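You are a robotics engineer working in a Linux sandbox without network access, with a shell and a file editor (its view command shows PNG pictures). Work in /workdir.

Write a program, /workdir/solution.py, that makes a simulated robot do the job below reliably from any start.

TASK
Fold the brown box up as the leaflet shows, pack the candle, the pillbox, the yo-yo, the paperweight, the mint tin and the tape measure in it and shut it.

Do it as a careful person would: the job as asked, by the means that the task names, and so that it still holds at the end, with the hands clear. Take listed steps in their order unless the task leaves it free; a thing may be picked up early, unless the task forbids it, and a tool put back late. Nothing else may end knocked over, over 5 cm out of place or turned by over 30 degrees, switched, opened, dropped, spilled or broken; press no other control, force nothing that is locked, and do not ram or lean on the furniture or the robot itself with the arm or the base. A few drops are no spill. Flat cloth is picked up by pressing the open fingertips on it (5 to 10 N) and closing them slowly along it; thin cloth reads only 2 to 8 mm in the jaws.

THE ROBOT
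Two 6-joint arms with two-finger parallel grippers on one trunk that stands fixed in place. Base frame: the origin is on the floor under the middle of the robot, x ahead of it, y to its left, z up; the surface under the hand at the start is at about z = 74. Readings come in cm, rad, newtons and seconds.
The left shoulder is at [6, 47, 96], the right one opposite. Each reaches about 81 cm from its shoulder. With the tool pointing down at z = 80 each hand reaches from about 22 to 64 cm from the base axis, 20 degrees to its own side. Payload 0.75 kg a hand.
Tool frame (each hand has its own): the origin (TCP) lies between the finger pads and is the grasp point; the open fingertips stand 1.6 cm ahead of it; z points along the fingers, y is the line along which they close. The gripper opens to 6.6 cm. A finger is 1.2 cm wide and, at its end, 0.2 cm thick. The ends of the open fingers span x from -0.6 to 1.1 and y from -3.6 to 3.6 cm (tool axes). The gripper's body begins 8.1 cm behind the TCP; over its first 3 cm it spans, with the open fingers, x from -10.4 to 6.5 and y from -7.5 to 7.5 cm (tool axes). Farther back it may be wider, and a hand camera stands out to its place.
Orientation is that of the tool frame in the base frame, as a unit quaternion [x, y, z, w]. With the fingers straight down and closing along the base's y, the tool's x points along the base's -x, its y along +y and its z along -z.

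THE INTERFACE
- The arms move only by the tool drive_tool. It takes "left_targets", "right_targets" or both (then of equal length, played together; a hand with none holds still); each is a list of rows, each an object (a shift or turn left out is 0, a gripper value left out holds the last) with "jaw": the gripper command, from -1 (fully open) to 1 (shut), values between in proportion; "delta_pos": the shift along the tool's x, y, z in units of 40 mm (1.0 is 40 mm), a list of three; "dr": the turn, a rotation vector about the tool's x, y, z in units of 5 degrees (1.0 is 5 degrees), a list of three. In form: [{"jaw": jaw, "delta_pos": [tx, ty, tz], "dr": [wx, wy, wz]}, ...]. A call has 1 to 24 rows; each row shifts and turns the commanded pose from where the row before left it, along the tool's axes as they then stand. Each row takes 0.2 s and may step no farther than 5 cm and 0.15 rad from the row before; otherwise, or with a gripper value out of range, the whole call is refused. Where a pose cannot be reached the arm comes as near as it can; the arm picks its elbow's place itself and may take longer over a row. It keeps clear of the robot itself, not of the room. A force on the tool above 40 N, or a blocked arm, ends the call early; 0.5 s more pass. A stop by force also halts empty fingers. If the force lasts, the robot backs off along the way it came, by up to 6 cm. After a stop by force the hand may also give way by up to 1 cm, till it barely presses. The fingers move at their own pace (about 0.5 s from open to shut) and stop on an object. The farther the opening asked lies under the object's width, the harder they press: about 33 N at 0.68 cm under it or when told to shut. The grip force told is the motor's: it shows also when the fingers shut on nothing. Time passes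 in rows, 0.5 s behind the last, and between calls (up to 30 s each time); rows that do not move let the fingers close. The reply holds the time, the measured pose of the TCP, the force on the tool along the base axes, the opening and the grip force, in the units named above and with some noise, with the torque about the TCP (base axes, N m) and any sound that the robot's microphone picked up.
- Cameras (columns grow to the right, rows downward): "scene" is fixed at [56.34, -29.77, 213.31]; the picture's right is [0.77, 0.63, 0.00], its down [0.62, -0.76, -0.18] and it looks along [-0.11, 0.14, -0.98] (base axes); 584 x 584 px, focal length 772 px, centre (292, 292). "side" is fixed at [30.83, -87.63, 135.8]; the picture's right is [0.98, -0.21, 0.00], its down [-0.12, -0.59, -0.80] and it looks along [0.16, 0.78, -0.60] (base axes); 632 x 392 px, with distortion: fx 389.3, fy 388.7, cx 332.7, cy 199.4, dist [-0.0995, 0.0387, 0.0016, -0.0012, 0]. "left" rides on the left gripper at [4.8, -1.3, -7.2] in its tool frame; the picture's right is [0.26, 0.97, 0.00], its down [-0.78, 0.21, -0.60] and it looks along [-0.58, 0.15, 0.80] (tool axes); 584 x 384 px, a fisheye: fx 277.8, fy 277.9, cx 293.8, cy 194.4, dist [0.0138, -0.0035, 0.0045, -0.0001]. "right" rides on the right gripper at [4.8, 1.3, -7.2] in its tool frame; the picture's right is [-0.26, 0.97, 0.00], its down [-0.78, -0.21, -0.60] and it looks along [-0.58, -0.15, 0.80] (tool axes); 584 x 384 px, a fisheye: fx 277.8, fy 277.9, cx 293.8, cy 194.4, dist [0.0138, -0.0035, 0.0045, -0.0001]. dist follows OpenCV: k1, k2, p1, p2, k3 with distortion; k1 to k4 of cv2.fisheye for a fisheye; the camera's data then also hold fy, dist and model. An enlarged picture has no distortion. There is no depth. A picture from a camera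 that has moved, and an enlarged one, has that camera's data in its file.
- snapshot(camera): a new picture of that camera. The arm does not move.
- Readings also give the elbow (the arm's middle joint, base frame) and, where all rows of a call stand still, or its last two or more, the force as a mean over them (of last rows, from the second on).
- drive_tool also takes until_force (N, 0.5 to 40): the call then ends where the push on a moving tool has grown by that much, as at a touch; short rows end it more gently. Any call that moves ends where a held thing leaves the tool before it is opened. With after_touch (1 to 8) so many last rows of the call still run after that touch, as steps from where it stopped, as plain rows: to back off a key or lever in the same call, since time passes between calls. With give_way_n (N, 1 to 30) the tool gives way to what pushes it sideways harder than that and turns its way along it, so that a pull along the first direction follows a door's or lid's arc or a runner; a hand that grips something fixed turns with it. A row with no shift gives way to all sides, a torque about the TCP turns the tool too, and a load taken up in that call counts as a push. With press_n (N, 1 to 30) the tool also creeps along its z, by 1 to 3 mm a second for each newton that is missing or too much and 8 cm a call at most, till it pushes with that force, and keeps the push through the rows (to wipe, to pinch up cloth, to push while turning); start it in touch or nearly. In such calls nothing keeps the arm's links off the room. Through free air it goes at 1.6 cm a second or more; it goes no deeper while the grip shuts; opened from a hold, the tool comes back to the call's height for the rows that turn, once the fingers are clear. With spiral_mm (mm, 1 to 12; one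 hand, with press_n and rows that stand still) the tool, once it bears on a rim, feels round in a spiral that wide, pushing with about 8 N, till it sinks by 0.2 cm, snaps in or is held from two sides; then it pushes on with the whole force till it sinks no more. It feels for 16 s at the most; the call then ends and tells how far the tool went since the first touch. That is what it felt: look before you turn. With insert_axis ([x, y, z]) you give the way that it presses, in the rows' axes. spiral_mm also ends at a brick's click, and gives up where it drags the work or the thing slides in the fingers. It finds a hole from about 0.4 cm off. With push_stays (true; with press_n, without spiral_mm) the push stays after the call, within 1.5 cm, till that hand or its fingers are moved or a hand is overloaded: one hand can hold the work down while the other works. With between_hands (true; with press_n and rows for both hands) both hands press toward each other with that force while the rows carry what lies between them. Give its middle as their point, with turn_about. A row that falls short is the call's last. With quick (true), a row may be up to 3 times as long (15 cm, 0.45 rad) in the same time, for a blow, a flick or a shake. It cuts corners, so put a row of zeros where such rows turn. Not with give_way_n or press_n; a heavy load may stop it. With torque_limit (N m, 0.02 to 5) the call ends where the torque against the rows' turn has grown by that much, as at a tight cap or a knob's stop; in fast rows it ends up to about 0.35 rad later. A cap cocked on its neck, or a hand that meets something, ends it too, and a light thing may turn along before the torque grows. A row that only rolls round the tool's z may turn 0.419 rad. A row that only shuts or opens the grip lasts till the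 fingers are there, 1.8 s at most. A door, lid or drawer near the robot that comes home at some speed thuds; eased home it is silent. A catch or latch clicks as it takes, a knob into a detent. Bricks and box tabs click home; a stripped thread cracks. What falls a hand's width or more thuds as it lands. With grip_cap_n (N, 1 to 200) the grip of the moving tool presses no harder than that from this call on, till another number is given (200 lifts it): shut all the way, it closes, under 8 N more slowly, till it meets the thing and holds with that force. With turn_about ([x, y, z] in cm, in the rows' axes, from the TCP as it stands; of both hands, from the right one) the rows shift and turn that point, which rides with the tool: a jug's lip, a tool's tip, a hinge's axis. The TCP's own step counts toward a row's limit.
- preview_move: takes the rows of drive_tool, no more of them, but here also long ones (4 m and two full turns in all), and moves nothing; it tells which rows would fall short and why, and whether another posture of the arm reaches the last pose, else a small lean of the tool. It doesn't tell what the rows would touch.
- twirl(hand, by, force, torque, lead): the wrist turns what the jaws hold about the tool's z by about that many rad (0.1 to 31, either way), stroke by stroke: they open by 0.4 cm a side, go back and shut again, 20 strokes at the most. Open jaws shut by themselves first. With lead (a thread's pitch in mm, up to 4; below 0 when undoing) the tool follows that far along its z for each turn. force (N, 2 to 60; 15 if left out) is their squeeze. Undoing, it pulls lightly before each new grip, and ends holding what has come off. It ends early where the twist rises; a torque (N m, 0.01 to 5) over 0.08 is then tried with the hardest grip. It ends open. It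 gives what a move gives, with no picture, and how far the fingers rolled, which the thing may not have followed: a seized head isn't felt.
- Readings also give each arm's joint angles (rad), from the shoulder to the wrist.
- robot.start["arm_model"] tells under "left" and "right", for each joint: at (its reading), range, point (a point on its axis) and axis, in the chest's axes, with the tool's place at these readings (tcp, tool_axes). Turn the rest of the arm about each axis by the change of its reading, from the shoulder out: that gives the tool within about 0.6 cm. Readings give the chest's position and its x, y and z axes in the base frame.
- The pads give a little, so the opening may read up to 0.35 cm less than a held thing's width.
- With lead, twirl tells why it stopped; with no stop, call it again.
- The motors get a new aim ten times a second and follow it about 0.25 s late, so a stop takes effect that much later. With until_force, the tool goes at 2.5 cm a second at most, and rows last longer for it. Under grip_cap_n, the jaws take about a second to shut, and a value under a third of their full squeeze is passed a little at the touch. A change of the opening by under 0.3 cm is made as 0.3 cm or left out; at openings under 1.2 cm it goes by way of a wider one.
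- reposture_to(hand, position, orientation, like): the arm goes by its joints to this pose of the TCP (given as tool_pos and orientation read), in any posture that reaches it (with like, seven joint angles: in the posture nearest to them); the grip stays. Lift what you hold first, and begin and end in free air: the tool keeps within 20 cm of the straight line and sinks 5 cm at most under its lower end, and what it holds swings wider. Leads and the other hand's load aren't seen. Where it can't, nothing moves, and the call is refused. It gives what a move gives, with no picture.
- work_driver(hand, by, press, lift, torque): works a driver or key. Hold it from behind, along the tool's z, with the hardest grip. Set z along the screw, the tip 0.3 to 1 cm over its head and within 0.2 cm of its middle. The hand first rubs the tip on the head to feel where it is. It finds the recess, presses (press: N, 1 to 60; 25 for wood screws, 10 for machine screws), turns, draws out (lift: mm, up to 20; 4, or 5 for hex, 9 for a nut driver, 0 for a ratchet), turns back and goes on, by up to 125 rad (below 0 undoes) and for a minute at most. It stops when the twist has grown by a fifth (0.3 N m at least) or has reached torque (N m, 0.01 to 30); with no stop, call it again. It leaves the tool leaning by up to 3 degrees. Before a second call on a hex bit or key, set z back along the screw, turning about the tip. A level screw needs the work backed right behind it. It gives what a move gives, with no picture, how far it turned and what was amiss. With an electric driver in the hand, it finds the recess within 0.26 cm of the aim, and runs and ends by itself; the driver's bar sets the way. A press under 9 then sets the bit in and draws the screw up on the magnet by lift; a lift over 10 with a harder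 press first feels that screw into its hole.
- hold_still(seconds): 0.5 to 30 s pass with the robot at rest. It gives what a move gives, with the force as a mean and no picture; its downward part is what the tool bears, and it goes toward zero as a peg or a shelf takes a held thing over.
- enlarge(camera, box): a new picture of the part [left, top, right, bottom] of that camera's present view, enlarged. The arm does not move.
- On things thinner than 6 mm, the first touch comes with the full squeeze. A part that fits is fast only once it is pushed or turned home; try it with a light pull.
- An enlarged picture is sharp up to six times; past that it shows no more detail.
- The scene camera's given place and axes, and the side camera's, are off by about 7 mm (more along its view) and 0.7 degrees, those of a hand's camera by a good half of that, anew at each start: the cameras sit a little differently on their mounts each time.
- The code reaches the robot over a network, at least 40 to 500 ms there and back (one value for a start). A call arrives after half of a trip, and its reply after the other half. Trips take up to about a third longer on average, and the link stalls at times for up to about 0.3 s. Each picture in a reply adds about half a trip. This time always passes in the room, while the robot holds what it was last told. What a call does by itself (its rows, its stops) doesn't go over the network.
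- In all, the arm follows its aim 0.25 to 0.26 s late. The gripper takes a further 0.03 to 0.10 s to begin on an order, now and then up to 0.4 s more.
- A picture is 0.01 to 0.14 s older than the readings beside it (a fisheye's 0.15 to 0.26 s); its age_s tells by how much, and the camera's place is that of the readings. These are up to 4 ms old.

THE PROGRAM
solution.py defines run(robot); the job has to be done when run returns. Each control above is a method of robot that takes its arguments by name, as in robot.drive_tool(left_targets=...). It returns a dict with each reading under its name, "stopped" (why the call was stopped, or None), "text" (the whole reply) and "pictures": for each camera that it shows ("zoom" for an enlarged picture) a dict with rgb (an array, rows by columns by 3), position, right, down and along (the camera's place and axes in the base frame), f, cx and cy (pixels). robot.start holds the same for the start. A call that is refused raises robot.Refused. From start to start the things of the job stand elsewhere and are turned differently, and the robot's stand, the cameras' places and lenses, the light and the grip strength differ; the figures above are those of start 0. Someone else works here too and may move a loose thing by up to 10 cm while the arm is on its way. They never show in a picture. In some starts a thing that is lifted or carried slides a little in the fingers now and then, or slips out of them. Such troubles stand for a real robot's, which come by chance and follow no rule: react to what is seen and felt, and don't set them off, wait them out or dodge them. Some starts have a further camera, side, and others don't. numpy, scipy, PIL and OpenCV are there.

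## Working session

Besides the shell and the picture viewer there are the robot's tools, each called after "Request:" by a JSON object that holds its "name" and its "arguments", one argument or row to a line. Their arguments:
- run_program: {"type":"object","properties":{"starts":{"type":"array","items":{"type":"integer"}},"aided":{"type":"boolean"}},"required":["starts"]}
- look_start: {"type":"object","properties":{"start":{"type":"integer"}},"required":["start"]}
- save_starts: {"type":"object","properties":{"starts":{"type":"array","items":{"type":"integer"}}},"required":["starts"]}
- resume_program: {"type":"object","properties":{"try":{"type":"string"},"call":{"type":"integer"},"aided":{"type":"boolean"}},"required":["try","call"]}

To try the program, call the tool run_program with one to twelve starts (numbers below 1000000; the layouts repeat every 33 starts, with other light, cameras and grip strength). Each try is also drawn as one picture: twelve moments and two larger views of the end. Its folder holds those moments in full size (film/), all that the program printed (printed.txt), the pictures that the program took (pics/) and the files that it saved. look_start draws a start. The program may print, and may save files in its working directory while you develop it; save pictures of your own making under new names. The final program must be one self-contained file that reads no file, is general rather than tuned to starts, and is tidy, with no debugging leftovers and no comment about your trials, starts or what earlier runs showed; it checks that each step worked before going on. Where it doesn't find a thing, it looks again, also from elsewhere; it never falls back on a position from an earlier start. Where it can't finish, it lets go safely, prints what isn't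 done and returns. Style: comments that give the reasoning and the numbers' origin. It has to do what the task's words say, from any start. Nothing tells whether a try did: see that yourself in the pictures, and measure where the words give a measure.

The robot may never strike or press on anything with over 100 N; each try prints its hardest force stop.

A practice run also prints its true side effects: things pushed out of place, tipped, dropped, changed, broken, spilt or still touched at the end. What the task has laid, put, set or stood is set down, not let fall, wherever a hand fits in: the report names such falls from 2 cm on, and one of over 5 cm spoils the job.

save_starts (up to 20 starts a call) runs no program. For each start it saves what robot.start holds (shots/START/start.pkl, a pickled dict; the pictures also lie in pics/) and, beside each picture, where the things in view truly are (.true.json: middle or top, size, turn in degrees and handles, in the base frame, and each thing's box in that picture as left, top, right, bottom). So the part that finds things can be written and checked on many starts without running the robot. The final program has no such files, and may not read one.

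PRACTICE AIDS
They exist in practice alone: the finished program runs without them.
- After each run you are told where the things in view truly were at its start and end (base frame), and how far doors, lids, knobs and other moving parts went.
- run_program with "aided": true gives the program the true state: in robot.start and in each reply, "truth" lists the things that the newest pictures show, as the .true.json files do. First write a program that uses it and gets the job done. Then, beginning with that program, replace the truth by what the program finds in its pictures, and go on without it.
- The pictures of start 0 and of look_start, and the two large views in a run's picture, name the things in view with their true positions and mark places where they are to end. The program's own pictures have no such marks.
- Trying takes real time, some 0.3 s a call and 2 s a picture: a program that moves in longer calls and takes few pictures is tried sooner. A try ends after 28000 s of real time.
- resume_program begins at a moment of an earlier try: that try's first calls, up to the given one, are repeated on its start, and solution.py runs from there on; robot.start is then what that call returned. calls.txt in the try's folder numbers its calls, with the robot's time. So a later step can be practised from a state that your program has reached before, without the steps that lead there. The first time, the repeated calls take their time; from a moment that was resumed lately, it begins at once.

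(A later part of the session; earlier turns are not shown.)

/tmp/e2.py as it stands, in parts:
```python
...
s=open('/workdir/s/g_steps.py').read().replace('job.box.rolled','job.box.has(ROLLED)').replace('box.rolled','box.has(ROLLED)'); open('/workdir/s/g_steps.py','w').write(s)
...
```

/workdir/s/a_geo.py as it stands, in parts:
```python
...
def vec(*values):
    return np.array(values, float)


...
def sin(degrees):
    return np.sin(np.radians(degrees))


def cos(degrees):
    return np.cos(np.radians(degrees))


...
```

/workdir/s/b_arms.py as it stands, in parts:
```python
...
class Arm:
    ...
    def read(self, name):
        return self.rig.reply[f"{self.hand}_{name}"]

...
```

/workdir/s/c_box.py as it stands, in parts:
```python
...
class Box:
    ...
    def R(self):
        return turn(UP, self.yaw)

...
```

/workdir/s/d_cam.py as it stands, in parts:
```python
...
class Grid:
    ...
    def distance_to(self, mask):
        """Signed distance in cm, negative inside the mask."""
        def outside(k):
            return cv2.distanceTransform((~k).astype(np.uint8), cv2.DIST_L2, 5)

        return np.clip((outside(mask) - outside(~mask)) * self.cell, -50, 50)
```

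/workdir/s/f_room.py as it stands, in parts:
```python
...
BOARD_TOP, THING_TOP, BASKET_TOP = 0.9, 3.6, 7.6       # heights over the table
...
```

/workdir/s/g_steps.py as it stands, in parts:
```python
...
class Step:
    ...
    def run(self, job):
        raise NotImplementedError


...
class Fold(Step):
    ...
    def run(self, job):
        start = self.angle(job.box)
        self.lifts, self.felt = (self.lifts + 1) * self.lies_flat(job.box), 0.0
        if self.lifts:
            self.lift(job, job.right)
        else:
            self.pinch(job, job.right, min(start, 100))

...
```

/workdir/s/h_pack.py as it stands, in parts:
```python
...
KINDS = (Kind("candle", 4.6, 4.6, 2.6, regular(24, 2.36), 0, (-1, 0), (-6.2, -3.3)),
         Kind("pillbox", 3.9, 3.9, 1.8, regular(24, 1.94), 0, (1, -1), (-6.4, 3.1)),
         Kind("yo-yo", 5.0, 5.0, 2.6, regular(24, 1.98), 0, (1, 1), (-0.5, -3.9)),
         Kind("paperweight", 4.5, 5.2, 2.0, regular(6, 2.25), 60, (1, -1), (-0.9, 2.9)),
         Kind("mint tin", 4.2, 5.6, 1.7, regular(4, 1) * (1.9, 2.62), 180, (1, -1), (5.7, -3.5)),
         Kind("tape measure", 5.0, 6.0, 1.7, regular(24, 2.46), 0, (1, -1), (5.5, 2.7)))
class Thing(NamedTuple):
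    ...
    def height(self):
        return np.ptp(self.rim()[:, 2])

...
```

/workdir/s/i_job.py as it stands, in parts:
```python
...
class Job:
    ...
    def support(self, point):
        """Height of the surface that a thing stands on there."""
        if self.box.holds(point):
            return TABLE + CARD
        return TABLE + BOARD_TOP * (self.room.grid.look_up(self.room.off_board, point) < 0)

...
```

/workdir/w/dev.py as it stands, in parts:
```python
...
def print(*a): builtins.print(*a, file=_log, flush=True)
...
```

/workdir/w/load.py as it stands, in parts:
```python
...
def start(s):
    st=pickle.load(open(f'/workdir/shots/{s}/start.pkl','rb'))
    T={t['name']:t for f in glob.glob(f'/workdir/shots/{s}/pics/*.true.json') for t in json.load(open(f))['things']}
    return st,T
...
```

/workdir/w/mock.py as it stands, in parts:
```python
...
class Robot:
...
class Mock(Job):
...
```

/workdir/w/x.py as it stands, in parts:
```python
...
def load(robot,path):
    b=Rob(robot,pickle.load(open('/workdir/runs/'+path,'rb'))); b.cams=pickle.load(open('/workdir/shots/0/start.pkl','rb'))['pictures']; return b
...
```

View /workdir/runs/127_start3/pics/000_scene.png

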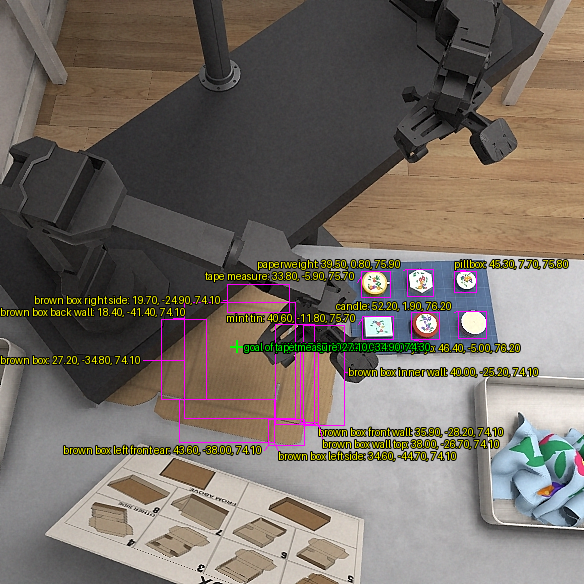

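View /workdir/runs/127_start3/pics/000_side.png

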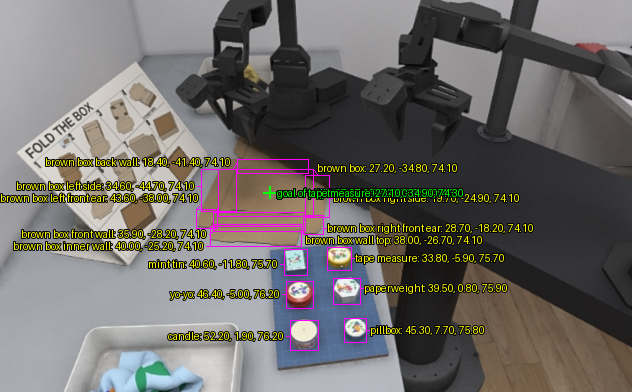

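```bash
cd /workdir && ls shots | head -50; cat shots/3/pics/*scene*.true.json 2>/dev/null | python3 -c "
import json,sys
d=json.load(sys.stdin)
for x in (d if isinstance(d,list) else d.get('things',d)):
    if 'brown box ' not in x['name']: print({k:v for k,v in x.items() if k not in ('box',)})
"; cat runs/110_start36/out.txt
```

```text
0
1
10
11
12
123
13
130
14
15
16
17
18
19
2
20
21
22
23
24
25
26
27
28
29
3
30
31
32
36
4
5
6
69
7
8
9
{'name': 'brown box', 'centre': [27.2, -34.8, 74.1], 'size': [20.3, 17.3, 0.3], 'yaw': 127.0, 'tilt': 0, 'foot_top_z': [74.0, 74.3]}
{'name': 'candle', 'centre': [52.2, 1.9, 76.2], 'size': [4.6, 4.6, 2.6], 'yaw': 140.0, 'tilt': 0, 'foot_top_z': [74.9, 77.5]}
{'name': 'pillbox', 'centre': [45.3, 7.7, 75.8], 'size': [3.9, 3.9, 1.8], 'yaw': 140.0, 'tilt': 0, 'foot_top_z': [74.9, 76.7]}
{'name': 'yo-yo', 'centre': [46.4, -5.0, 76.2], 'size': [5.0, 5.0, 2.6], 'yaw': 140.0, 'tilt': 0, 'foot_top_z': [74.9, 77.5]}
{'name': 'paperweight', 'centre': [39.5, 0.8, 75.9], 'size': [5.2, 4.5, 2.0], 'yaw': 140.0, 'tilt': 0, 'foot_top_z': [74.9, 76.9]}
{'name': 'mint tin', 'centre': [40.6, -11.8, 75.7], 'size': [4.2, 5.6, 1.7], 'yaw': 140.0, 'tilt': 0, 'foot_top_z': [74.9, 76.6]}
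{'name': 'tape measure', 'centre': [33.8, -5.9, 75.7], 'size': [5.0, 5.5, 1.7], 'yaw': 140.0, 'tilt': 0, 'foot_top_z': [74.9, 76.6]}cat: runs/110_start36/out.txt: No such file or directory
```

```bash
cd /workdir && cat w/mock.py; cat s/d_cam.py; cat runs/103_start3/out.txt; ls runs/110_start36 runs/100_start36; cat runs/100_start36/out.txt
```

```text
exec(open('/workdir/w/load.py').read())
DEAD_BAND=DEAD_BAND*0; DEAD_BAND_PER_SAG=DEAD_BAND; SOFTNESS=SOFTNESS*0
class Robot:
    class Refused(Exception): pass
    def __init__(s,st):
        s.start=st; s.r=dict(st); s.t=0; s.n=0; s.worst={}; s.gaps={}; s.tag=''; s.room=None
    def drive_tool(s,quick=False,grip_cap_n=None,**k):
        (key,rows),=k.items(); h=key[:-8]; p,R=s.cmd[h]; assert 1<=len(rows)<=24
        for r in rows:
            d=vec(*r['delta_pos'])*4; w=np.radians(vec(*r['dr'])*5); m=3 if quick else 1; assert np.linalg.norm(d)<=5*m and np.linalg.norm(w)<=.15*m
            p=p+R@d; R=R@spin(w); e=ease(h,p,R); c=s.room.clearance(outline_of(p,R)).min() if s.room else 9
            o=s.worst.get(s.tag,(9,9)); s.worst[s.tag]=(min(o[0],e),min(o[1],c))
            oh='left' if h=='right' else 'right'; g=gap_between(body_of(h,inverse(h,p,R),(1-r['jaw'])*3.3),body_of(oh,inverse(oh,*s.cmd[oh]),s.r[oh+'_width'])); s.gaps[s.tag]=min(s.gaps.get(s.tag,9),g)
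        s.cmd[h]=(p,R); q=inverse(h,p,R); q=q+sag_of(h,q); p,R=forward(h,q)[:2]; s.t+=.2*len(rows)+.8; s.n+=1
        s.r.update({h+'_tool_pos':p,h+'_orientation':Rotation.from_matrix(R).as_quat(),h+'_joint angles':np.insert(q,2,0),h+'_width':max((1-r['jaw'])*3.3,5.3*(s.tag[:4]=='Fold' and r['jaw']==1 and grip_cap_n!=20)),h+'_ft_force':[0,0,35],'stopped':None,'text':'','time_s':s.t}); return s.r
    def hold_still(s,seconds): s.t+=seconds; return s.r
class Mock(Job):
    def note(s,t): pass
    def survey(s):
        t=s.T['brown box']; s.box=s.blank=Box((*t['centre'][:2],74),t['yaw']%360-180); s.overviews=[s.whole]; s.map_room(); s.rig.robot.room=s.room
    def calibrate(s,arm):
        ps=[eased(arm.hand,s.world(k),spare=1) for k in view_poses(arm.hand)]; ok=[p for p in ps if s.room.ease(arm.hand,p.p,p.R)>=0]; s.log.append(f'cal{len(ok)}'); s.rig.robot.tag='cal'
        for p in ok: s.travel(arm,p)
    def box_has_moved(s): return False
    def find_things(s):
        if not hasattr(s,'things'): s.things={k.name:Thing(k,vec(*s.T[k.name]['centre'][:2],74.9),s.T[k.name]['yaw']+90*(k.period==60)) for k in KINDS}
        s.things={n:(t._replace(foot=cell_of(s.box,t.kind),heading=s.box.yaw+90) if n in s.step.set_in else t) for n,t in s.things.items()}
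        return dict(s.things)
    def way(s,need):
        w=super().way(need); e=place_of(s.room,s.box).ease(need.hand,need.ways[w])[0]
        if e<0: s.log.append(f'[{s.rig.robot.tag} {e:.1f}]')
        return w
    def work_through(s,step,later):
        s.step=step; s.rig.robot.tag=type(step).__name__[:6]+''.join(w[0] for w in step.name.split()[-3:]); super().work_through(step,later)
    def look(s,hinges=(),earlier=None):
        s.clear_view(s.surround(1),s.right); A=s.box.angles; st=getattr(s,'step',None)
        if not hinges: return
        if isinstance(st,Fold): h=hinges[0]; A[h]=17 if A[h]<9 else 37 if A[h]<30 and st.bend_to>100 else st.wanted+6
        elif isinstance(st,Ear): A[hinges[1]]=65
        elif isinstance(st,RaiseFront): A.update({'front wall':41,'wall top':30})
        elif isinstance(st,RollFront): A.update(ROLLED); s.rig.clicks=2
        elif isinstance(st,BackEars): A.update({h:92 for h in hinges})
        elif isinstance(st,RaiseBack): A['back wall']=30
        elif isinstance(st,Shut): A.update({'back wall':90,'lid':90})
_c=Carry.run
def cr(self,job,place):
    job.log.append(f'{job.rig.robot.tag}>({place.origin[0]:.0f},{place.origin[1]:.0f},{place.yaw:.0f})'); t=job.rig.robot.tag; job.rig.robot.tag='carry'; _c(self,job,place); job.rig.robot.tag=t
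Carry.run=cr
def take(self,job,thing,move):
    a=job.arms[move.hand]; job.travel(a,move.pick.shifted(4.8*UP)); a.line(move.pick); a.line(move.raised,move.over,move.put); a.line(move.put.shifted(5*UP))
    R=move.put.R@move.pick.R.T; foot=move.put.p+R@(thing.foot-move.pick.p); old=job.things[thing.kind.name]; job.things[thing.kind.name]=Thing(old.kind,foot,old.heading+np.degrees(rotation_vector(R)[2]))
    job.log.append(f"{thing.kind.name[0]}{move.hand[0].upper()}{np.degrees(np.arccos(min(-move.pick.R[2,2],1))):.0f}"+('' if move.packs else f'({foot[0]:.0f},{foot[1]:.0f})'))
    if move.packs: self.set_in.add(thing.kind.name)
_pl=Transfer.plan
Pack.take=take; Pack.bring=lambda *a:None; Pack.tries=15
if __name__=='__main__':
  for n in map(int,sys.argv[1:]):
    st,T=start(n); r=Robot(st); j=Mock(r); j.T=T; r.cmd={a.hand:a.sent[:2] for a in j.rig.arms}; j.log=[]; t0=time.time(); j.run()
    print(n,f't{r.t:.0f} n{r.n} cpu{time.time()-t0:.0f}',' '.join(k for k in j.log if k!='cal8' and not re.match('[cpymt][LR]',k)),'maxpitch',max([int(re.match(r'..(\d+)',k)[1]) for k in j.log if re.match(r'[cpymt][LR]\d',k)],default=-1),'| BAD',' '.join(f'{k}:{a:.1f}/{b:.1f}' for k,(a,b) in r.worst.items() if a<-.8 or b<0 and k[:4]!='Pack'),'| GAP',' '.join(f'{k}:{g:.1f}' for k,g in r.gaps.items() if g<0))


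# ------------------------------------------------------------------------------------------------- cameras

class Camera:
    """A picture with the lens and the pose of the camera that took it."""

    def __init__(self, picture, bodies, room=None):
        self.image, self.bodies, self.room = np.asarray(picture["rgb"], np.float32), bodies, room
        smooth = blur(self.image, 0.8)
        self.features = np.dstack([warmth(smooth), lightness(smooth)])
        self.p = vec(*picture["position"])
        u, _, v = np.linalg.svd(np.c_[picture["right"], picture["down"], picture["along"]])
        self.R = u @ v
        self.focal = vec(picture["f"], picture.get("fy", picture["f"]))
        self.centre = vec(picture["cx"], picture["cy"]) - 0.5       # pixel centres lie at whole numbers
        self.fisheye = picture.get("model") == "fisheye"
        self.dist = vec(*picture.get("dist", [0] * 5))
        self.size = vec(*self.image.shape[1::-1])

    def placed(self, p, R):
        other = copy.copy(self)
        other.p, other.R = p, R
        return other

    def misses(self, points):
        """Which points lie outside the picture or behind the robot."""
        return ~self.shows(self.project(points)) | hidden_by(self.bodies, self.p, points)

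    def on_table(self, pixels):
        """Which pixels look at the table; against the wooden floor beyond its edge, card does not show."""
        rays = self.rays(pixels)
        return self.room is None or self.room.support(self.p + rays * (TABLE - self.p[2]) / rays[..., 2:]) > 0

    def widening(self, angle):
        return 1 + np.polyval(self.dist[3::-1], angle ** 2) * angle ** 2

    def project(self, points):
        v = (points - self.p) @ self.R
        if self.fisheye:
            off_axis = np.hypot(v[..., :1], v[..., 1:2]) + 1e-9
            angle = np.arctan2(off_axis, v[..., 2:])
            return v[..., :2] / off_axis * angle * self.widening(angle) * self.focal + self.centre
        return v[..., :2] / np.maximum(v[..., 2:], 1e-3) * self.focal + self.centre

    def rays(self, pixels):
        v = (pixels - self.centre) / self.focal
        if not self.fisheye:
            return unit(np.concatenate([v, np.ones_like(v[..., :1])], -1)) @ self.R.T
        angle = radius = np.linalg.norm(v, axis=-1, keepdims=True) + 1e-9
        for _ in range(4):
            angle = radius / self.widening(angle)
        return np.concatenate([v / radius * np.sin(angle), np.cos(angle)], -1) @ self.R.T

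    def shows(self, pixels, border=3):
        return ((pixels > border) & (pixels < self.size - 1 - border)).all(-1)

    def frame_round(self, points, spare=12):
        """The square part of the picture that holds these points."""
        pixels = self.project(points)
        low, high = pixels.min(0) - spare, pixels.max(0) + spare
        half = min(max((high - low).max(), self.size[0] / 6), self.size.min()) / 2
        middle = np.clip((low + high) / 2, half, self.size - half)
        return np.r_[middle - half, middle + half]


def sample(image, pixels, outside=0.0):
    """Bilinear samples at an array of pixel places of two or more dimensions."""
    return cv2.remap(image, pixels[..., 0].astype(np.float32), pixels[..., 1].astype(np.float32),
                     cv2.INTER_LINEAR, borderMode=cv2.BORDER_CONSTANT, borderValue=(outside,) * 3)


def blur(image, sigma):
    return cv2.GaussianBlur(image, (0, 0), sigma)


def disc(radius):
    return cv2.getStructuringElement(cv2.MORPH_ELLIPSE, (2 * radius + 1,) * 2)


def morph(mask, operation, radius):
    return cv2.morphologyEx(mask.astype(np.uint8), operation, disc(radius)) > 0


def warmth(image):
    """Red against blue, free of brightness: about 0.6 on card, 0 on the table and the robot, below on blue."""
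    return np.log((image[..., 0] + 8) / (image[..., 2] + 8))


def lightness(image):
    return np.log(image.mean(-1) + 8)


class Grid:
    """A level raster in the base frame; its rows run along y and its columns along x."""

    def __init__(self, low, high, cell):
        self.low, self.cell = vec(*low), cell
        self.xy = np.stack(np.meshgrid(*(np.arange(a, b, cell, float) for a, b in zip(low, high))), -1)

    def points(self, z):
        return np.concatenate([self.xy, np.full_like(self.xy[..., :1], z)], -1)

    def cells(self, points):
        return (points[..., :2] - self.low) / self.cell

    def look_up(self, values, points):
        cells = np.clip(np.round(self.cells(points)), 0, vec(*self.xy.shape[1::-1]) - 1).astype(int)
        return values[cells[..., 1], cells[..., 0]]

    def view(self, camera, z):
        """The picture as seen from straight above, true for whatever lies at height z."""
        points = self.points(z)
        pixels = camera.project(points)
        pixels_per_cell = self.cell * camera.focal[0] / np.linalg.norm(points.mean((0, 1)) - camera.p)
        return sample(blur(camera.image, max(0.4 * pixels_per_cell, 0.5)), pixels)

    def distance_to(self, mask):
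        """Signed distance in cm, negative inside the mask."""
        def outside(k):
            return cv2.distanceTransform((~k).astype(np.uint8), cv2.DIST_L2, 5)

        return np.clip((outside(mask) - outside(~mask)) * self.cell, -50, 50)
Giving up: the blank is not to be seen. Not done: folding the far side, folding the near side, turning the near front ear in, turning the near back ear in, turning the far back ear in, turning the far front ear in, folding the wall top, raising the front wall, rolling the inner wall into its slots, folding the far wing, folding the near wing, folding the tuck, squaring the back ears, raising the back wall, packing the candle, the pillbox, the yo-yo, the paperweight, the mint tin, the tape measure, shutting the lid.
runs/100_start36:
pics

runs/110_start36:
picscat: runs/100_start36/out.txt: No such file or directory
```

```bash
cd /workdir && cat s/a_geo.py; sed -n 120,200p w/dev.py; cat w/build.sh; nproc
```

```text
"""Fold a roll-end mailer box from its flat blank, pack six things in it and shut it.

Lengths are in cm, forces in N, angles in degrees unless they are joint angles or named as radians.

The job follows the leaflet: side walls, ears, front wall, inner wall into its slots, lid wings and tuck,
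back wall; then the things go in and the lid is shut. Every step runs in a loop of look, check, act, so a
step that did not take, or a thing that was moved, is simply met again from what the pictures show.

Two facts shape all the folding. The creases are stiffer than the blank is heavy, so a flap only folds
while something holds the card beside its crease. And a crease springs back to about 0.55 of the angle it
was bent to, less 5 degrees, so a flap that has to stand upright is first bent nearly double.
"""
import contextlib
import copy
import re
from typing import NamedTuple, Optional

import cv2
import numpy as np
from scipy.optimize import least_squares
from scipy.spatial import cKDTree
from scipy.spatial.transform import Rotation

# ------------------------------------------------------------------------------------------------ geometry

X, Y, UP = np.eye(3)
TABLE = 74.0    # height of the table top in the base frame
TIP = 1.75      # from the TCP to where the fingertips bear on a surface
WIDE = 6.6      # the gripper's full opening


def vec(*values):
    return np.array(values, float)


def unit(v):
    return v / np.linalg.norm(v, axis=-1, keepdims=True)


def sin(degrees):
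    return np.sin(np.radians(degrees))


def cos(degrees):
    return np.cos(np.radians(degrees))


def spin(rotation_vector):
    return Rotation.from_rotvec(rotation_vector).as_matrix()


def rotation_vector(matrix):
    return Rotation.from_matrix(matrix).as_rotvec()


def turn(axis, degrees):
    """Rotation matrix, or a stack of them for an array of angles."""
    return spin(np.multiply.outer(np.radians(degrees), axis))


class Pose(NamedTuple):
    """Place and axes of the tool, with the opening to ask for there (None keeps the last)."""
    p: np.ndarray
    R: np.ndarray
    opening: Optional[float] = None

    def shifted(self, by):
        return self._replace(p=self.p + by)

    def turned(self, rotation, about):
        return self._replace(p=about + rotation @ (self.p - about), R=rotation @ self.R)

    def pitched(self, degrees, about):
        """Leant about the closing line, which leaves the pads' planes as they are."""
        return self.turned(turn(self.R[:, 1], degrees), about)

    def opened(self, opening):
        return self._replace(opening=opening)

    @property
    def tips(self):
        """The point midway between the fingertips."""
        return self.p + self.R[:, 2] * TIP


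def hand_at(tips, along, across, opening=None):
    """The pose whose fingers point `along`, close along `across` and end either side of `tips`."""
    return Pose(tips - along * TIP, np.c_[np.cross(across, along), across, along], opening)


def straddle(tip, out, roll, width, sign, opening=None):
    """One fingertip on `tip`, the other `width` away in the direction `out` raised by `roll`.

    `sign` picks between the two hand orientations that do this."""
    across = out * cos(roll) + UP * sin(roll)
    return hand_at(tip + across * width / 2, out * sin(roll) - UP * cos(roll), sign * across, opening)


def straddle_outer(tip, out, roll, width, sign, opening=None):
    """As `straddle`, but `tip` is the place of the outer fingertip."""
    return straddle(tip - (out * cos(roll) + UP * sin(roll)) * width, out, roll, width, sign, opening)


# ----------------------------------------------------------------------------------------------- arm model
# Link lengths and joint ranges are those of robot.start["arm_model"]; the arms mirror each other.

SIDE = {"right": 1, "left": -1}
UPPER_ARM, FOREARM, HAND = vec(6, 0, 30), 30.0, 19.97
JOINT_RANGE = np.array([[-3.05, 3.05], [-1.81, 1.22], [0.04, 3.1], [-3.05, 3.05], [-1.83, 2.19],
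                        [-3.05, 3.05]])
# Radians that each joint yields per N m; the drives are soft enough to press by aiming past a surface.
SOFTNESS = vec(6, 2.5, 2.5, 10, 14, 40) / 1000
# Radians that each joint hangs below its aim when the upper arm, the forearm or the hand stands out level.
DROOP = np.array([[0, 0, 0], [12.7, 12.3, 1.75], [0, 4.8, 0.7], [0, 0, 4.6], [0, 0, 4.6], [0, 0, 0]]) / 1000
# Radians by which friction leaves each joint short of its aim; the shoulder's share grows with its load.
DEAD_BAND, DEAD_BAND_PER_SAG = vec(2.2, 3, 6.5, 1.9, 3.4, 2.6) / 1000, vec(0, 0.54, 0, 0, 0, 0)
# Points on the hand's outline in tool axes: fingers, finger rail, hand camera and the larger camera housing.
HAND_OUTLINE = np.array([(x, s * y, z) for s in (1, -1) for x, y, z in (
    (0.3, 3.5, 1.6), (0, 4.8, -1.4), (0, 5.4, -2.8), (0, 6, -4.4), (2.5, 7.5, -7.3), (-2.5, 7.5, -7.3),
    (6.2, 2, -6.6), (-10.7, 2.5, -9))])


def shoulder(hand):
    return vec(6, -47 * SIDE[hand], 96)


def linkage(hand, q):
    """Tool place and axes at these joint angles, with a point on each joint's axis and its direction."""
    mirror = SIDE[hand]
    p, R, points, axes = shoulder(hand), np.eye(3), [], []
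    links = (0 * UP, UPPER_ARM, FOREARM * UP, 0 * UP, 0 * UP, HAND * UP)
    for angle, axis, link in zip(q, (mirror * UP, Y, Y, mirror * UP, Y, mirror * UP), links):
        points.append(p)
        axes.append(R @ axis)
        R = R @ spin(axis * angle)
        p = p + R @ link
    return p, R, np.array(points), np.array(axes)


def forward(hand, q):
    return Pose(*linkage(hand, q)[:2])


def inverse(hand, p, R):
    """Elbow-up joint angles for one pose or for arrays of poses; NaN where the arm is too short."""
    wrist = p - R[..., 2] * HAND - shoulder(hand)
    out = np.hypot(wrist[..., 0], wrist[..., 1])
    upper, kink = np.linalg.norm(UPPER_ARM), np.arctan2(UPPER_ARM[0], UPPER_ARM[2])
    with np.errstate(invalid="ignore"):
        elbow = np.arccos((out ** 2 + wrist[..., 2] ** 2 - upper ** 2 - FOREARM ** 2) / (2 * upper * FOREARM))
    heading = np.arctan2(wrist[..., 1], wrist[..., 0])
    lift = np.arctan2(out, wrist[..., 2]) - np.arctan2(FOREARM * np.sin(elbow), upper + FOREARM * np.cos(elbow))
    ch, sh, cp, sp = np.cos(heading), np.sin(heading), np.cos(lift + elbow), np.sin(lift + elbow)
    forearm = np.stack([np.stack([ch * cp, sh * cp, -sp], -1), np.stack([-sh, ch, 0 * ch], -1),
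                        np.stack([ch * sp, sh * sp, cp], -1)], -2)
    M, mirror = forearm @ R, SIDE[hand]
    return np.stack([mirror * heading, lift - kink, elbow + kink, mirror * np.arctan2(M[..., 1, 2], M[..., 0, 2]),
                     np.arccos(np.clip(M[..., 2, 2], -1, 1)),
                     mirror * np.arctan2(M[..., 2, 1], -M[..., 2, 0])], -1)


def body_of(hand, q, opening=WIDE):
    """Balls, as rows of centre and radius, that cover the arm and its hand."""
    p, R, points, _ = linkage(hand, q)
    links = [(*(a + (b - a) * k), 6.0) for a, b in ((points[1], points[2]), (points[2], points[4]))
             for k in np.linspace(0, 1, 7)]
    fingers = [(0.3, s * (opening / 2 + 0.27 * k), TIP - k, 0.9 + 0.3 * k) for s in (1, -1)
               for k in (0, 1, 2.2, 3.6, 5.2)]
    balls = np.array(fingers + [(0, 5, -9, 4), (0, -5, -9, 4), (0, 0, -13, 7), (-7.5, 0, -12, 5), (5, 0, -8, 2.5)])
    return np.r_[links, np.c_[p + balls[:, :3] @ R.T, balls[:, 3]]]


def hidden_by(balls, eye, points):
    """Which of the points the balls hide from the eye."""
    centres, radii = balls[:, :3] - eye, balls[:, 3]
    squares = (centres ** 2).sum(1)
    along = unit(points - eye) @ centres.T
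    return ((along > 0) & (squares - along ** 2 < radii ** 2) & (squares > (radii + 2) ** 2)).any(-1)


def gap_between(balls, others):
    return (np.linalg.norm(balls[:, None, :3] - others[:, :3], axis=-1) - balls[:, None, 3] - others[:, 3]).min()


def outline_of(p, R):
    return p[..., None, :] + HAND_OUTLINE @ np.swapaxes(R, -1, -2)


def ease(hand, p, R):
    """How much room, roughly in cm, the arm has to spare at these poses; below 0 it cannot work there.

    It keeps off the stretched elbow, the straight wrist, the joints' ends (the shoulder needs some travel
    left to press with) and the robot's own platform, which the robot refuses to come nearer than x = 18."""
    q = inverse(hand, p, R)
    stretch = 60.0 - np.linalg.norm(p - R[..., 2] * HAND - shoulder(hand), axis=-1)
    body = outline_of(p, R)
    platform = (body[..., 0] - np.where(body[..., 2] < 86, 19.3, 16)).min(-1)
    joints = np.minimum.reduce([(1.15 - q[..., 1]) * 25, (q[..., 4] - 0.27) * 12, (2.1 - q[..., 4]) * 12,
                                (2.9 - abs(q[..., 3])) * 12, (2.95 - abs(q[..., 5])) * 12])
    return np.fmin(np.minimum(stretch, platform), joints)


def wrist_ease(q):
    """As `ease`, for how near the wrist comes to straight between poses; it would have to spin round there."""
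    bend = q[..., 4] * np.exp(1j * q[..., 3])
    way = np.roll(bend, -1, -1) - bend
    way[..., -1] = 0
    share = np.clip(-(bend * way.conj()).real / (abs(way) ** 2 + 1e-9), 0, 1)
    return (abs(bend + share * way).min(-1) - 0.27) * 12


def reaches(hand, poses, spare=0.0):
    return ease(hand, np.array([k.p for k in poses]), np.array([k.R for k in poses])).min() >= spare


def eased(hand, pose, about=None, spare=0.0):
    """The pose leant toward the shoulder, about the fingertips, just as far as it takes to reach it."""
    axis = unit(np.cross(pose.p - shoulder(hand), UP))
    leant = [pose.turned(turn(axis, k), pose.tips if about is None else about) for k in range(45)]
    room = ease(hand, np.array([k.p for k in leant]), np.array([k.R for k in leant]))
    return leant[np.argmax(np.minimum(room, spare))]


def sag_of(hand, q):
    """How far the arm's own weight turns each joint from its aim."""
    _, R, points, axes = linkage(hand, q)
    return np.cross(axes, DROOP @ unit(np.array([points[2] - points[1], points[4] - points[2], R[:, 2]]))) @ -UP
                self.snags = getattr(self, 'snags', 0) + 1
                if self.snags > (6 if isinstance(getattr(self, 'step', 0), Pack) else 2) and VERBOSE == 2: print(traceback.format_exc()[-500:]); raise SystemExit
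                raise
        super().attempt(w, hinges)
_carry = Carry.run
def carry_run(self, job, place): print('  carry to', place.origin[:2], place.yaw); _carry(self, job, place)
Carry.run = carry_run
_take = Pack.take
def take(self, job, thing, move):
    R = move.pick.R; print('  move', job.rig.n, thing.kind.name, move.hand, thing.foot[:2].round(1), '->', move.put.tips[:2].round(1), 'pitch', round(np.degrees(np.arccos(min(-R[2, 2], 1)))), 'packs' * move.packs)
    try: m = _take(self, job, thing, move)
    finally: job.store('hand', job.slant, thing=(thing.kind.name, thing.foot, thing.heading))
    print('     seen', (m.pick.p - move.pick.p)[:2], 'w', job.arms[move.hand].read('width')); return m
Pack.take = take
_slide = Pack.slide
def slide(job, a, b): print('  slide', job.rig.n, job.box.local(a.tips).round(1), job.box.local(b.tips).round(1)); _slide(job, a, b)
Pack.slide = staticmethod(slide)
def run(robot):
    try: Dev(robot).run()
    except SystemExit: pass
    except Exception: print(traceback.format_exc()[-900:])
def front_note(job, text, save=False):
    c = job.rig.picture('scene', None, job.whole.frame_round(job.box.point(np.array([[-10, 7, 2], [10, 10, 5.]])), 2)); T = job.rig.truth
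    print('    ', text, ' '.join(f'{short(h)}{T[tname(h)]["now"]:.0f}' for h in HINGES if tname(h) in job.rig.newest), 'w', job.left.read('width'), job.left.read('finger_force'), 'tips', job.box.local(job.left.pose().tips), 'box', job.box.local(vec(*T['brown box']['centre'])))
_through = RollFront.through
def through(self, job, rows, pitch, push, x=-2.0):
    _through(self, job, rows, pitch, push, x)
    if VERBOSE > 2 and job.rig.truth and rows: front_note(job, f'thru {rows[-1][0]:.1f},{rows[-1][1]:.1f}')
RollFront.through = through
_grip = Arm.grip
def grip(self, opening, cap=200):
    w = _grip(self, opening, cap)
    if VERBOSE > 2 and self.hand == 'left' and self.rig.truth and isinstance(getattr(JOB[0], 'step', 0), RollFront): front_note(JOB[0], 'grip')
    return w
Arm.grip = grip
_steer = Shut.steer
def steer(self, job, arm, way):
    if VERBOSE > 1: job.note('swung')
    _steer(self, job, arm, way)
Shut.steer = steer
#!/bin/bash
# build.sh [TRUST] [RESUME] [UNTIL]
cd /workdir; cat s/*.py w/dev.py > solution.py
printf 'VERBOSE=%s\nRESUME="%s"\nUNTIL="%s"\nFROM="%s"\n' "${1:-1}" "$2" "$3" "$4" >> solution.py
python3 -c "exec(open('/workdir/solution.py').read())"; rm -f out.txt
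2
```

```bash
cd /workdir && cat w/load.py; cat > w/t70.py <<'EOF'
import sys
args=sys.argv[1:]; sys.argv=sys.argv[:1]
src=open('/workdir/w/mock.py').read().split("if __name__=='__main__'")[0]; exec(src)
n=int(args[0])
for d in map(float,args[1:]):
    st,T=start(n); r=Robot(st); j=Mock(r); j.T=T; r.cmd={a.hand:a.sent[:2] for a in j.rig.arms}; j.log=[]
    way=vec(cos(40),sin(40))
    for k in KINDS: T[k.name]['centre']=list(vec(*T[k.name]['centre'])+np.r_[way*d,0])
    def map_room(s=j):
        Job.map_room(s); R=s.room; xy=R.grid.xy
        old=R.off_board<2; R.height[old]=0
        c=vec(42.9,-2.05)+way*d; u=(xy-c)@way; v=(xy-c)@vec(-way[1],way[0]); board=(abs(u)<14)&(abs(v)<9.5)
        R.off_board=R.grid.distance_to(board); R.height=np.maximum(R.height,np.select([R.off_board < -1.8, board], [THING_TOP, BOARD_TOP], 0.0))
        R.clear = np.array([R.grid.distance_to(R.height > max(level - 0.6, 0)) for level in R.LEVELS])
        cv2.imwrite('/workdir/w/o.png',cv2.resize((np.clip(R.height/10,0,1)*200+40*(R.support(xy)>0)).astype(np.uint8).T[::-1,::-1],None,fx=2,fy=2,interpolation=0))
    j.map_room=map_room
    j.run()
    print(d,f't{r.t:.0f} n{r.n}',' '.join(j.log),'| BAD',' '.join(f'{k}:{a:.1f}/{b:.1f}' for k,(a,b) in r.worst.items() if a<-.8 or b<0 and k[:4]!='Pack'),'| GAP',' '.join(f'{k}:{g:.1f}' for k,g in r.gaps.items() if g<0))
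EOF
time python3 w/t70.py 3 4.5 10 14 18
```

```text
import pickle,json,glob,sys,time,os
for f in sorted(glob.glob('/workdir/s/*.py')): exec(compile(open(f).read(),f,'exec'))
sys.path.insert(0,'/workdir/w'); from mont import mont
np.set_printoptions(precision=2,suppress=True,linewidth=200)
def bodies_of(r): return np.concatenate([body_of(h,vec(*r[h+'_joint angles'])[[0,1,3,4,5,6]],r[h+'_width']) for h in('right','left')])
def start(s):
    st=pickle.load(open(f'/workdir/shots/{s}/start.pkl','rb'))
    T={t['name']:t for f in glob.glob(f'/workdir/shots/{s}/pics/*.true.json') for t in json.load(open(f))['things']}
    return st,T
def draw(cam,box,scale=1):
    im=cv2.resize(np.ascontiguousarray(cam.image[...,::-1]).astype(np.uint8),None,fx=scale,fy=scale); L=Lines(cam,box)
    for u,p,s in zip(L.pixels,L.polarity,L.support(1)):
        cv2.circle(im,tuple(int(k) for k in((u+.5)*scale-.5)*16),10,((0,255,0) if p else(255,255,0)) if s>.45 else ((0,0,255) if p else(255,0,255)),-1,shift=4)
    return im
def rec(f):
    d=pickle.load(open(f,'rb')); k=d['cam']; d['c']=Camera(k['raw'],k['bodies']).placed(k['p'],k['R']); d['b']=Box(*d['box']); k=d.get('slant'); d['s']=k and Camera(k['raw'],k['bodies']).placed(k['p'],k['R']); return d
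Stopped (a pose is out of the left arm's reach); looking again.
Stopped (a pose is out of the left arm's reach); looking again.
Stopped (a pose is out of the left arm's reach); looking again.
Stopped (a pose is out of the left arm's reach); looking again.
4.5 t1136 n506 cal6 cal>(26,-27,-53) cal8 Foldtns>(33,-36,-56) Earbei>(41,-31,-56) RaiseFtfw>(26,-36,-32) RaiseFtfw>(26,-27,-20) RaiseFtfw>(26,-26,-12) RollFriis>(32,-22,-48) [RollFriis -5.1] Foldtfw>(32,-22,-16) Foldtnw>(49,-30,-56) Foldtnw>(49,-25,-40) [Foldtnw -0.3] [Foldtnw -0.3] [BackEatbe -20.9] [RaiseBtbw -3.1] [RaiseBtbw -20.9] Packttm>(28,-34,-12) Packttm>(33,-26,-4) cL30(32,-10) cR0 pL25(30,-8) pR0 yR15 pR15 mR0 tR0 Shutstl>(27,-21,-4) Shutstl>(28,-20,-4) Shutstl>(27,-20,-4) [Shutstl -1.6] [Shutstl -2.3] | BAD carry:0.6/-4.4 RaiseFtfw:0.3/-2.0 RollFriis:-4.7/2.2 Foldtfw:1.1/-4.8 Shutstl:-1.2/1.6 | GAP 
Stopped (a pose is out of the left arm's reach); looking again.
10.0 t1258 n546 cal6 cal>(28,-23,-53) cal8 Foldtns>(40,-34,-60) Earbei>(39,-31,-52) RaiseFtfw>(27,-21,0) RollFriis>(32,-15,32) [RollFriis -0.4] Foldftt>(30,-14,32) BackEatbe>(32,-16,32) Packttm>(35,-20,20) cL30(34,-4) cR0 pL10(32,-6) pR0 yL30(34,-4) yR0 pL5(34,-4) pR0 mR15 tR0 Shutstl>(32,-17,-4) [Shutstl -1.2] [Shutstl -1.2] | BAD carry:1.9/-0.4 RaiseFtfw:0.7/-0.6 RollFriis:-0.9/9.0 Foldtfw:-1.1/7.8 | GAP 
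14.0 t1219 n522 cal6 cal>(31,-20,-53) cal8 Foldtns>(41,-29,-52) RaiseFtfw>(32,-21,-8) RollFriis>(34,-12,28) BackEatbe>(36,-15,12) mR15 cL35(50,-4) cR10 pL30(50,-4) pR10 yL35(50,-4) yR10 pL35(50,-4) pR10 tR15 Shutstl>(33,-15,-12) [Shutstl -1.0] | BAD carry:1.9/-1.6 RaiseFtfw:1.6/-5.0 Foldtfw:-2.3/7.9 | GAP RollFriis:-0.2
18.0 t1306 n543 cal6 cal>(34,-17,-53) cal8 Earbei>(42,-25,-52) Foldtwt>(35,-20,-32) RaiseFtfw>(36,-14,12) RollFriis>(35,-12,32) BackEatbe>(37,-12,16) mR25 cL35(52,-2) cR20 pL30(52,-2) pR20 yL30(52,-2) yR20 pL30(52,-2) pR20 tR25 Shutstl>(37,-11,-8) | BAD Foldtwt:3.1/-0.9 Foldtfw:-1.1/9.0 | GAP RollFriis:-0.2 RaiseBtbw:-0.9
real	1m18.543s
user	1m7.330s
sys	0m6.936s
```

View /workdir/w/o.png

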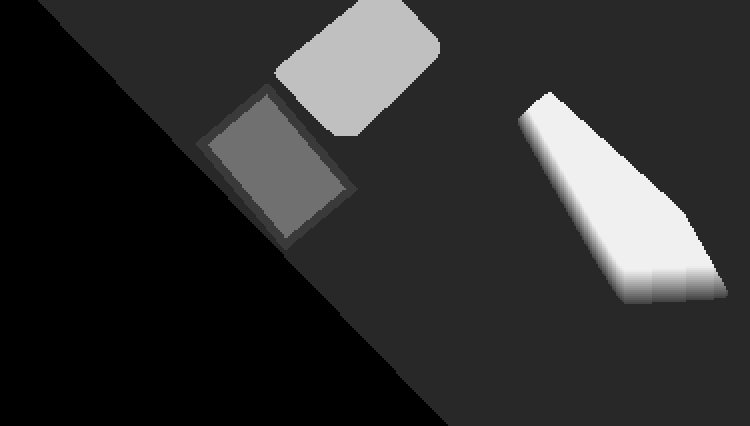

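```bash
cd /workdir && cat s/e_fit.py | sed -n 1,135p; cat s/h_pack.py | sed -n 170,300p
```

```text
# ------------------------------------------------------------------------------- fitting the box to pictures

class Lines:
    """The lines of the box that a camera should see, and how strongly its picture shows them."""

    def __init__(self, camera, box, panels=None):
        points, along = box.lines()
        wanted = np.tile((EDGE_HINGE == 0) | (box.edge_angles() > 25), 2)
        if panels is not None:
            wanted &= np.tile(np.isin(EDGE_PANEL, panels), 2)
        index = np.flatnonzero(wanted & ~camera.misses(points))
        sight = points[index] - camera.p
        index = index[box.cast(camera.p, unit(sight))[0] > np.linalg.norm(sight, axis=1) - 0.1]
        pixels = camera.project(points[index])
        tangent = unit(camera.project(points[index] + 0.02 * along[index]) - pixels + 1e-9)
        normal = tangent[:, ::-1] * (1, -1)
        # Card on one side only makes an outline, known by its colour; any other line is a change of shade.
        either_side = pixels[:, None] + normal[:, None] * vec(-2.5, -0.4, 0.4, 2.5)[:, None]
        card = box.cast(camera.p, camera.rays(either_side))[1] >= 0
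        polarity = card[:, 1].astype(int) - card[:, 2]
        keep = np.where(polarity == 0, card[:, 0] & card[:, 3], (card[:, 0] != card[:, 3]) & camera.on_table(pixels))
        self.camera, self.index, self.polarity = camera, index[keep], polarity[keep]
        self.pixels, self.tangent, self.normal = pixels[keep], tangent[keep], normal[keep]
        # An edge that is seen end-on crowds its samples on a few pixels, and each of them tells so much less.
        self.length = np.linalg.norm(np.cross(along[self.index], unit(points[self.index] - camera.p)), axis=1)

    def strength(self, radius):
        """Offsets across the lines, and at each of them the step in the picture; 1 is a clear edge."""
        offsets = np.arange(-radius - 1.5, radius + 1.6, 0.5)
        if not len(self.index):
            return offsets[3:-3], np.zeros((0, len(offsets) - 6))
        across = self.pixels[:, None] + self.normal[:, None] * offsets[:, None]
        profile = np.mean([sample(self.camera.features, across + k * self.tangent[:, None], np.nan)
                           for k in (-1.5, 0, 1.5)], 0)
        step = np.nan_to_num(profile[:, :-6] - profile[:, 6:])
        polarity = self.polarity[:, None]
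        return offsets[3:-3], np.where(polarity, polarity * step[..., 0] / 0.3, abs(step[..., 1]) / 0.25)

    def nearest(self, radius):
        """For each line the offset of the nearest clear edge, and whether there is one."""
        offsets, strength = self.strength(radius)
        best = (np.minimum(strength, 0.8) * np.exp(-0.5 * (offsets / radius) ** 2) + 0.1 * strength).argmax(1)
        peak = strength[np.arange(len(best)), best]
        weights = np.clip(strength - peak[:, None] / 2, 0, None) * (abs(offsets - offsets[best][:, None]) <= 2)
        return (weights * offsets).sum(1) / (weights.sum(1) + 1e-9), peak > 0.35

    def support(self, radius=1.5):
        """How well each line is borne out, from 0 to 1."""
        return np.clip(self.strength(radius)[1].max(1), 0, 1)

    def score(self):
        """Lines that lie on edges count for the shape, the more the closer; the others count against it."""
        offsets, strength = self.strength(3)
        close = (np.clip(strength, 0, 1) * np.exp(-0.5 * (offsets / 2.5) ** 2)).max(1) + 0.1 * np.tanh(strength[:, 6])
        # A change of shade is more easily found by chance than an outline, so it has to be clearer and counts less.
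        return (np.where(self.polarity, close - 0.4, 0.7 * (close - 0.47)) * self.length).sum()


class Fit(NamedTuple):
    box: Box
    camera: Camera
    count: int              # outline samples in view
    share: float            # of them, those that the picture bears out
    certainty: np.ndarray   # inverse covariance of the camera's shift and turn


def fit_edges(camera, box, radii, box_play=(0, 0), camera_play=(0, 0), panels=None):
    """Adjust box and camera till the model's lines lie on the picture's edges.

    Edges are sought within each of `radii` pixels in turn. A play is how far place (cm) and turn (degrees)
    may be off; 0 holds them fixed."""
    play = np.r_[[camera_play[0]] * 3, [np.radians(camera_play[1])] * 3, [box_play[0]] * 2, box_play[1]]
    free = np.flatnonzero(play)

    def state(x):
        return (camera.placed(camera.p + x[:3], spin(x[3:6]) @ camera.R),
                box.moved(box.origin + vec(*x[6:8], 0), box.yaw + x[8]))

    def across(x, lines):
        seen_by, shape = state(x)
        return (seen_by.project(shape.lines()[0][lines.index]) * lines.normal).sum(1)

    x, certainty = np.zeros(len(play)), np.eye(len(free))
    for radius in radii:
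        lines = Lines(*state(x), panels)
        offset, found = lines.nearest(radius)
        trust = found * np.where(lines.polarity, 1.0, 0.5 if radius < 5 else 0.0)
        here = across(x, lines)
        slope = np.array([across(x + 0.001 * k, lines) - here for k in np.diag(play)[free]]).T / 0.001
        step, spread = np.zeros(len(free)), max(0.5, radius / 5)
        for _ in range(4):
            # Neighbouring samples err alike, so about six of them count as one.
            weight = trust / (spread ** 2 + (slope @ step - offset) ** 2) / 6
            certainty = slope.T @ (slope * weight[:, None]) + np.eye(len(free))
            step = np.linalg.solve(certainty, slope.T @ (weight * offset) - x[free] / play[free])
        x[free] += step * play[free]
    lines = Lines(*state(x))
    borne = lines.support(1.0)[lines.polarity != 0] > 0.45
    return Fit(*state(x)[::-1], len(borne), borne.sum() / max(len(borne), 1),
               (certainty / np.outer(play[free], play[free]))[:6, :6])


def carried_by(hinge):
    """The panels that turn with this hinge."""
    family = [hinge]
    for name in HINGES:
        if PANELS[name].parent in family:
            family.append(name)
    return [NAMES.index(name) for name in family]


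def likeliest(cameras, shapes, hinge, lead=0):
    """Of several shapes that differ in what a hinge carries, the one whose lines the pictures show best.

    The last shape gets a `lead` in score, where the hands have felt it to be so."""
    # An unfolded ear lies in line with a wall's outline; unless that counts too, the ear takes the credit for it.
    panels = carried_by("floor" if hinge.endswith(" ear") else hinge)
    return max(shapes, key=lambda shape: sum(Lines(camera, shape, panels).score() for camera in cameras)
               + lead * (shape is shapes[-1]))


def shapes_of(box, hinge):
    """The shapes to choose from when a hinge may stand anywhere."""
    if hinge == "front wall":
        # The strip bends at its top crease first, and at the inner one when that is square. Unless it is
        # rolled round the ears, it springs well back from upright.
        return [box.folded({hinge: wall, "wall top": min(bend, 88), "inner wall": max(bend - 88, 0)})
                for wall in range(0, 73, 6) for bend in range(0, 133, 12)] + [box.folded(ROLLED)]
    if hinge == "back wall":
        # Both creases spring back by half unless the tuck holds them; one that is unbroken stays flat.
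        sprung = [(wall, lid) for wall in range(0, 55, 3) for lid in range(0, 49, 6) if lid < wall + 10]
        held = [(wall, lid) for wall in (84, 87, 90) for lid in range(66, 94, 6)]
        return [box.folded({hinge: wall, "lid": lid}) for wall, lid in sprung + held


def turn_between(a, b, period=360):
    return (b - a + period / 2) % period - period / 2


def cell_of(box, kind):
    return box.point(vec(*kind.cell, CARD))


class Move(NamedTuple):
    hand: str
    pick: Pose
    raised: Pose
    over: Pose
    put: Pose
    packs: bool     # whether it ends in the box


class Transfer:
    """Plans how a thing gets to its cell: at once, or to a stop from which the right hand can take it on.

    A hand leans alike where it takes the thing and where it sets it down, so the thing stays level."""

    def __init__(self, job, thing, others, shunned):
        """`shunned` are the headings at which a grip on this thing has failed."""
        self.job, self.thing, self.kind = job, thing, thing.kind
        clutter = np.concatenate([job.box.edges()] + [other.rim() for other in others])
        self.clutter = clutter[clutter[:, 2] > TABLE + 0.6]
        # A thing that is tipped is taken at the height of its middle, by the ends of the line it is tipped about.
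        self.hang = thing.height() / 2 - PADS if thing.tilt else 0.0
        self.foot = thing.foot + self.hang * UP
        self.headings = thing.heading + np.arange(0, 360, 180 if thing.tilt else self.kind.period or 15)
        self.opening = min(self.kind.width + (0.9 if job.box.holds(thing.foot) else 2), WIDE)
        self.doubt = sum((0.3 * (abs(turn_between(k, self.headings, 180)) < 35) for k in shunned), 0 * self.headings)
        self.picks = {hand: self.room_at(hand, self.foot, self.headings, self.opening) for hand in SIDE}

    def room_at(self, hand, foot, headings, opening=None):
        """By heading and pitch, the room that arm and hand have there; to set the thing down if no opening."""
        p, R = grips_on(foot, headings, PITCHES)
        near = self.clutter[np.linalg.norm(self.clutter - foot, axis=1) < 15]
        x, y, z = np.moveaxis((near - p[..., None, :]) @ R, -1, 0)
        # The fingers are wedges that thicken by these slopes from their tips; the gripper's body follows them.
        back, span = TIP - z, (opening or self.kind.width + 0.8) / 2 + 0.15
        fingers = np.maximum.reduce([-0.2 - 0.355 * back - x, x - 0.75 - 0.22 * back,
                                     abs(y) - span - 0.44 * back, -back])
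        body = np.maximum.reduce([abs(x + 2.1) - 8.6, abs(y) - 7.5, 8.2 - back])
        room = np.minimum(fingers, body).min(-1, initial=9)
        if opening is None:
            beside = abs((near - foot) @ turn(UP, headings))[..., :2] - vec(self.kind.width, self.kind.length) / 2
            room = np.minimum(room, beside.max(-1).min(-1, initial=9)[:, None])
        outline = outline_of(p, R)
        tall = self.job.room.clearance(np.maximum(outline, (-np.inf, -np.inf, TABLE + THING_TOP + 1))).min(-1)
        over_board = outline[..., HAND_OUTLINE[:, 2] < 0, 2].min(-1) - TABLE - BOARD_TOP
        arm = np.minimum(ease(hand, p, R), 3 * over_board - 1)
        return np.minimum.reduce([room, tall / 2 + 0.1, np.where(arm > 0, 0.3 + arm / 3, arm - 1)])

    def best(self, hand, feet, headings, worth, packs, tip=0):
        """The roomiest move to one of the places; `worth` caps the merit of each place and heading.

        On its way the hand may pitch by `tip`, and the thing with it."""
        picks = np.array([np.interp(PITCHES - tip, PITCHES, row, -9, -9) for row in self.picks[hand]])
        if picks.max() < -0.5 or not len(feet):
            return None
        puts = np.minimum([self.room_at(hand, foot, headings) for foot in feet], worth[..., None])
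        room = np.minimum(picks[:, None, None], puts)
        twist = abs(turn_between(self.headings[:, None], headings))
        merit = room - abs(PITCHES - tip) / 100 - (twist / 900 + self.doubt[:, None])[:, None, :, None]
        # A wall gives way by half a cm. Into the box the hand leans less, since it is less exact when it leans.
        merit[(room < -0.5) | (packs & (abs(PITCHES) > 25))] = -np.inf
        for index in np.argsort(-merit, axis=None)[:min(300, np.isfinite(merit).sum())]:
            taken, place, left, pitch = np.unravel_index(index, merit.shape)
            pick = grip_on(self.foot, self.headings[taken], PITCHES[pitch] - tip)
            put = grip_on(feet[place], headings[left], PITCHES[pitch])
            # It is carried just clear of what lies along its way, so that it cannot fall far.
            way = np.linspace(self.foot, feet[place], 12)
            beneath = np.linalg.norm((self.clutter[:, None] - way)[..., :2], axis=-1).min(1) < 6
            height = self.clutter[beneath, 2].max(initial=TABLE + BOARD_TOP) + 1.2 + 1.5 * self.hang
            raised, over = pick.shifted((height - way[0, 2]) * UP), put.shifted((height - way[-1, 2]) * UP)
            if reaches(hand, self.job.arms[hand].straight(raised, over, put, start=pick), -0.3):
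                return Move(hand, pick.opened(self.opening), raised, over, put, packs)
        return None

    def stops(self):
        """Free, level places on the table or the board, where both hands come near."""
        room = self.job.room
        feet = Grid((24, -24), (54, 24), 2).points(TABLE).reshape(-1, 3)
        off_board = room.grid.look_up(room.off_board, feet)
        feet[:, 2] += BOARD_TOP * (off_board < 0)
        x, y, _ = self.job.box.local(feet).T
        apart = np.linalg.norm((feet[:, None] - self.clutter)[..., :2], axis=-1).min(1)
        return feet[(abs(off_board) > 3.3) & (room.support(feet) > 4) & (apart > 5)
                    & ((y > HALF_DEPTH) | (abs(x) > HALF_WIDTH))]

    def laying_flat(self):
        """A move to a stop for a thing that is tipped. On its edge, it has to be turned till it falls over."""
        feet = self.stops()
        near = 0.6 - 0.01 * np.linalg.norm(feet - self.foot, axis=1, keepdims=True)
        moves = (self.best(hand, feet, HEADINGS, near, False, tip)
                 for tip in ((60, -60, 45, -45) if self.thing.tilt == 90 else (0,)) for hand in SIDE)
        return next(filter(None, moves), None)

    def way_out(self, least):
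        """For a thing with less than the least room for the fingers: poses that press on its top and slide it
        to where there is more, if possible to its cell."""
        now, cell = max(room.max() for room in self.picks.values()), cell_of(self.job.box, self.kind)
        if now >= least:
            return None
        feet = np.r_[[cell], self.foot + Grid((-3, -3), (3.1, 3.1), 1).points(0).reshape(-1, 3) @ self.job.box.R.T]
        ways = np.linspace(self.foot, feet, 9)
        apart = np.linalg.norm((ways[..., None, :] - self.clutter)[..., :2], axis=-1).min(-1)
        feet = feet[apart.min(0) > min(apart[0, 0], self.kind.length / 2) - 0.3]
        room = np.array([self.room_at("right", foot, self.headings, self.opening).max() for foot in feet])
        best = np.argmax(np.minimum(room, 0.3) - 0.03 * np.linalg.norm(feet - cell, axis=1))
        tops = [foot + (self.kind.height - 0.45) * UP for foot in (self.foot, feet[best])]
        merit = np.min([self.room_at("right", top, HEADINGS, 1.5) for top in tops], 0) - abs(PITCHES) / 30
        heading, pitch = np.unravel_index(merit.argmax(), merit.shape)
        if room[best] < now + 0.2 or merit.max() < -0.5:
            return None
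        return [grip_on(top, HEADINGS[heading], PITCHES[pitch]).opened(1.5) for top in tops]

    def plan(self):
        if self.thing.tilt:
            return self.laying_flat()
        box = self.job.box
        cell, across = cell_of(box, self.kind), box.yaw + vec(90, -90)
        # It may stand a little off its cell where a neighbour crowds it.
        nudges = np.array([(x, y, 0) for x in (0, -0.35, 0.35) for y in (0, -0.3, 0.3)])
        cells, worth = cell + nudges @ box.R.T, 0.6 - 0.5 * np.linalg.norm(nudges, axis=1)[:, None]
        by_ends = self.kind.width > self.kind.length
        for hand in SIDE:
```

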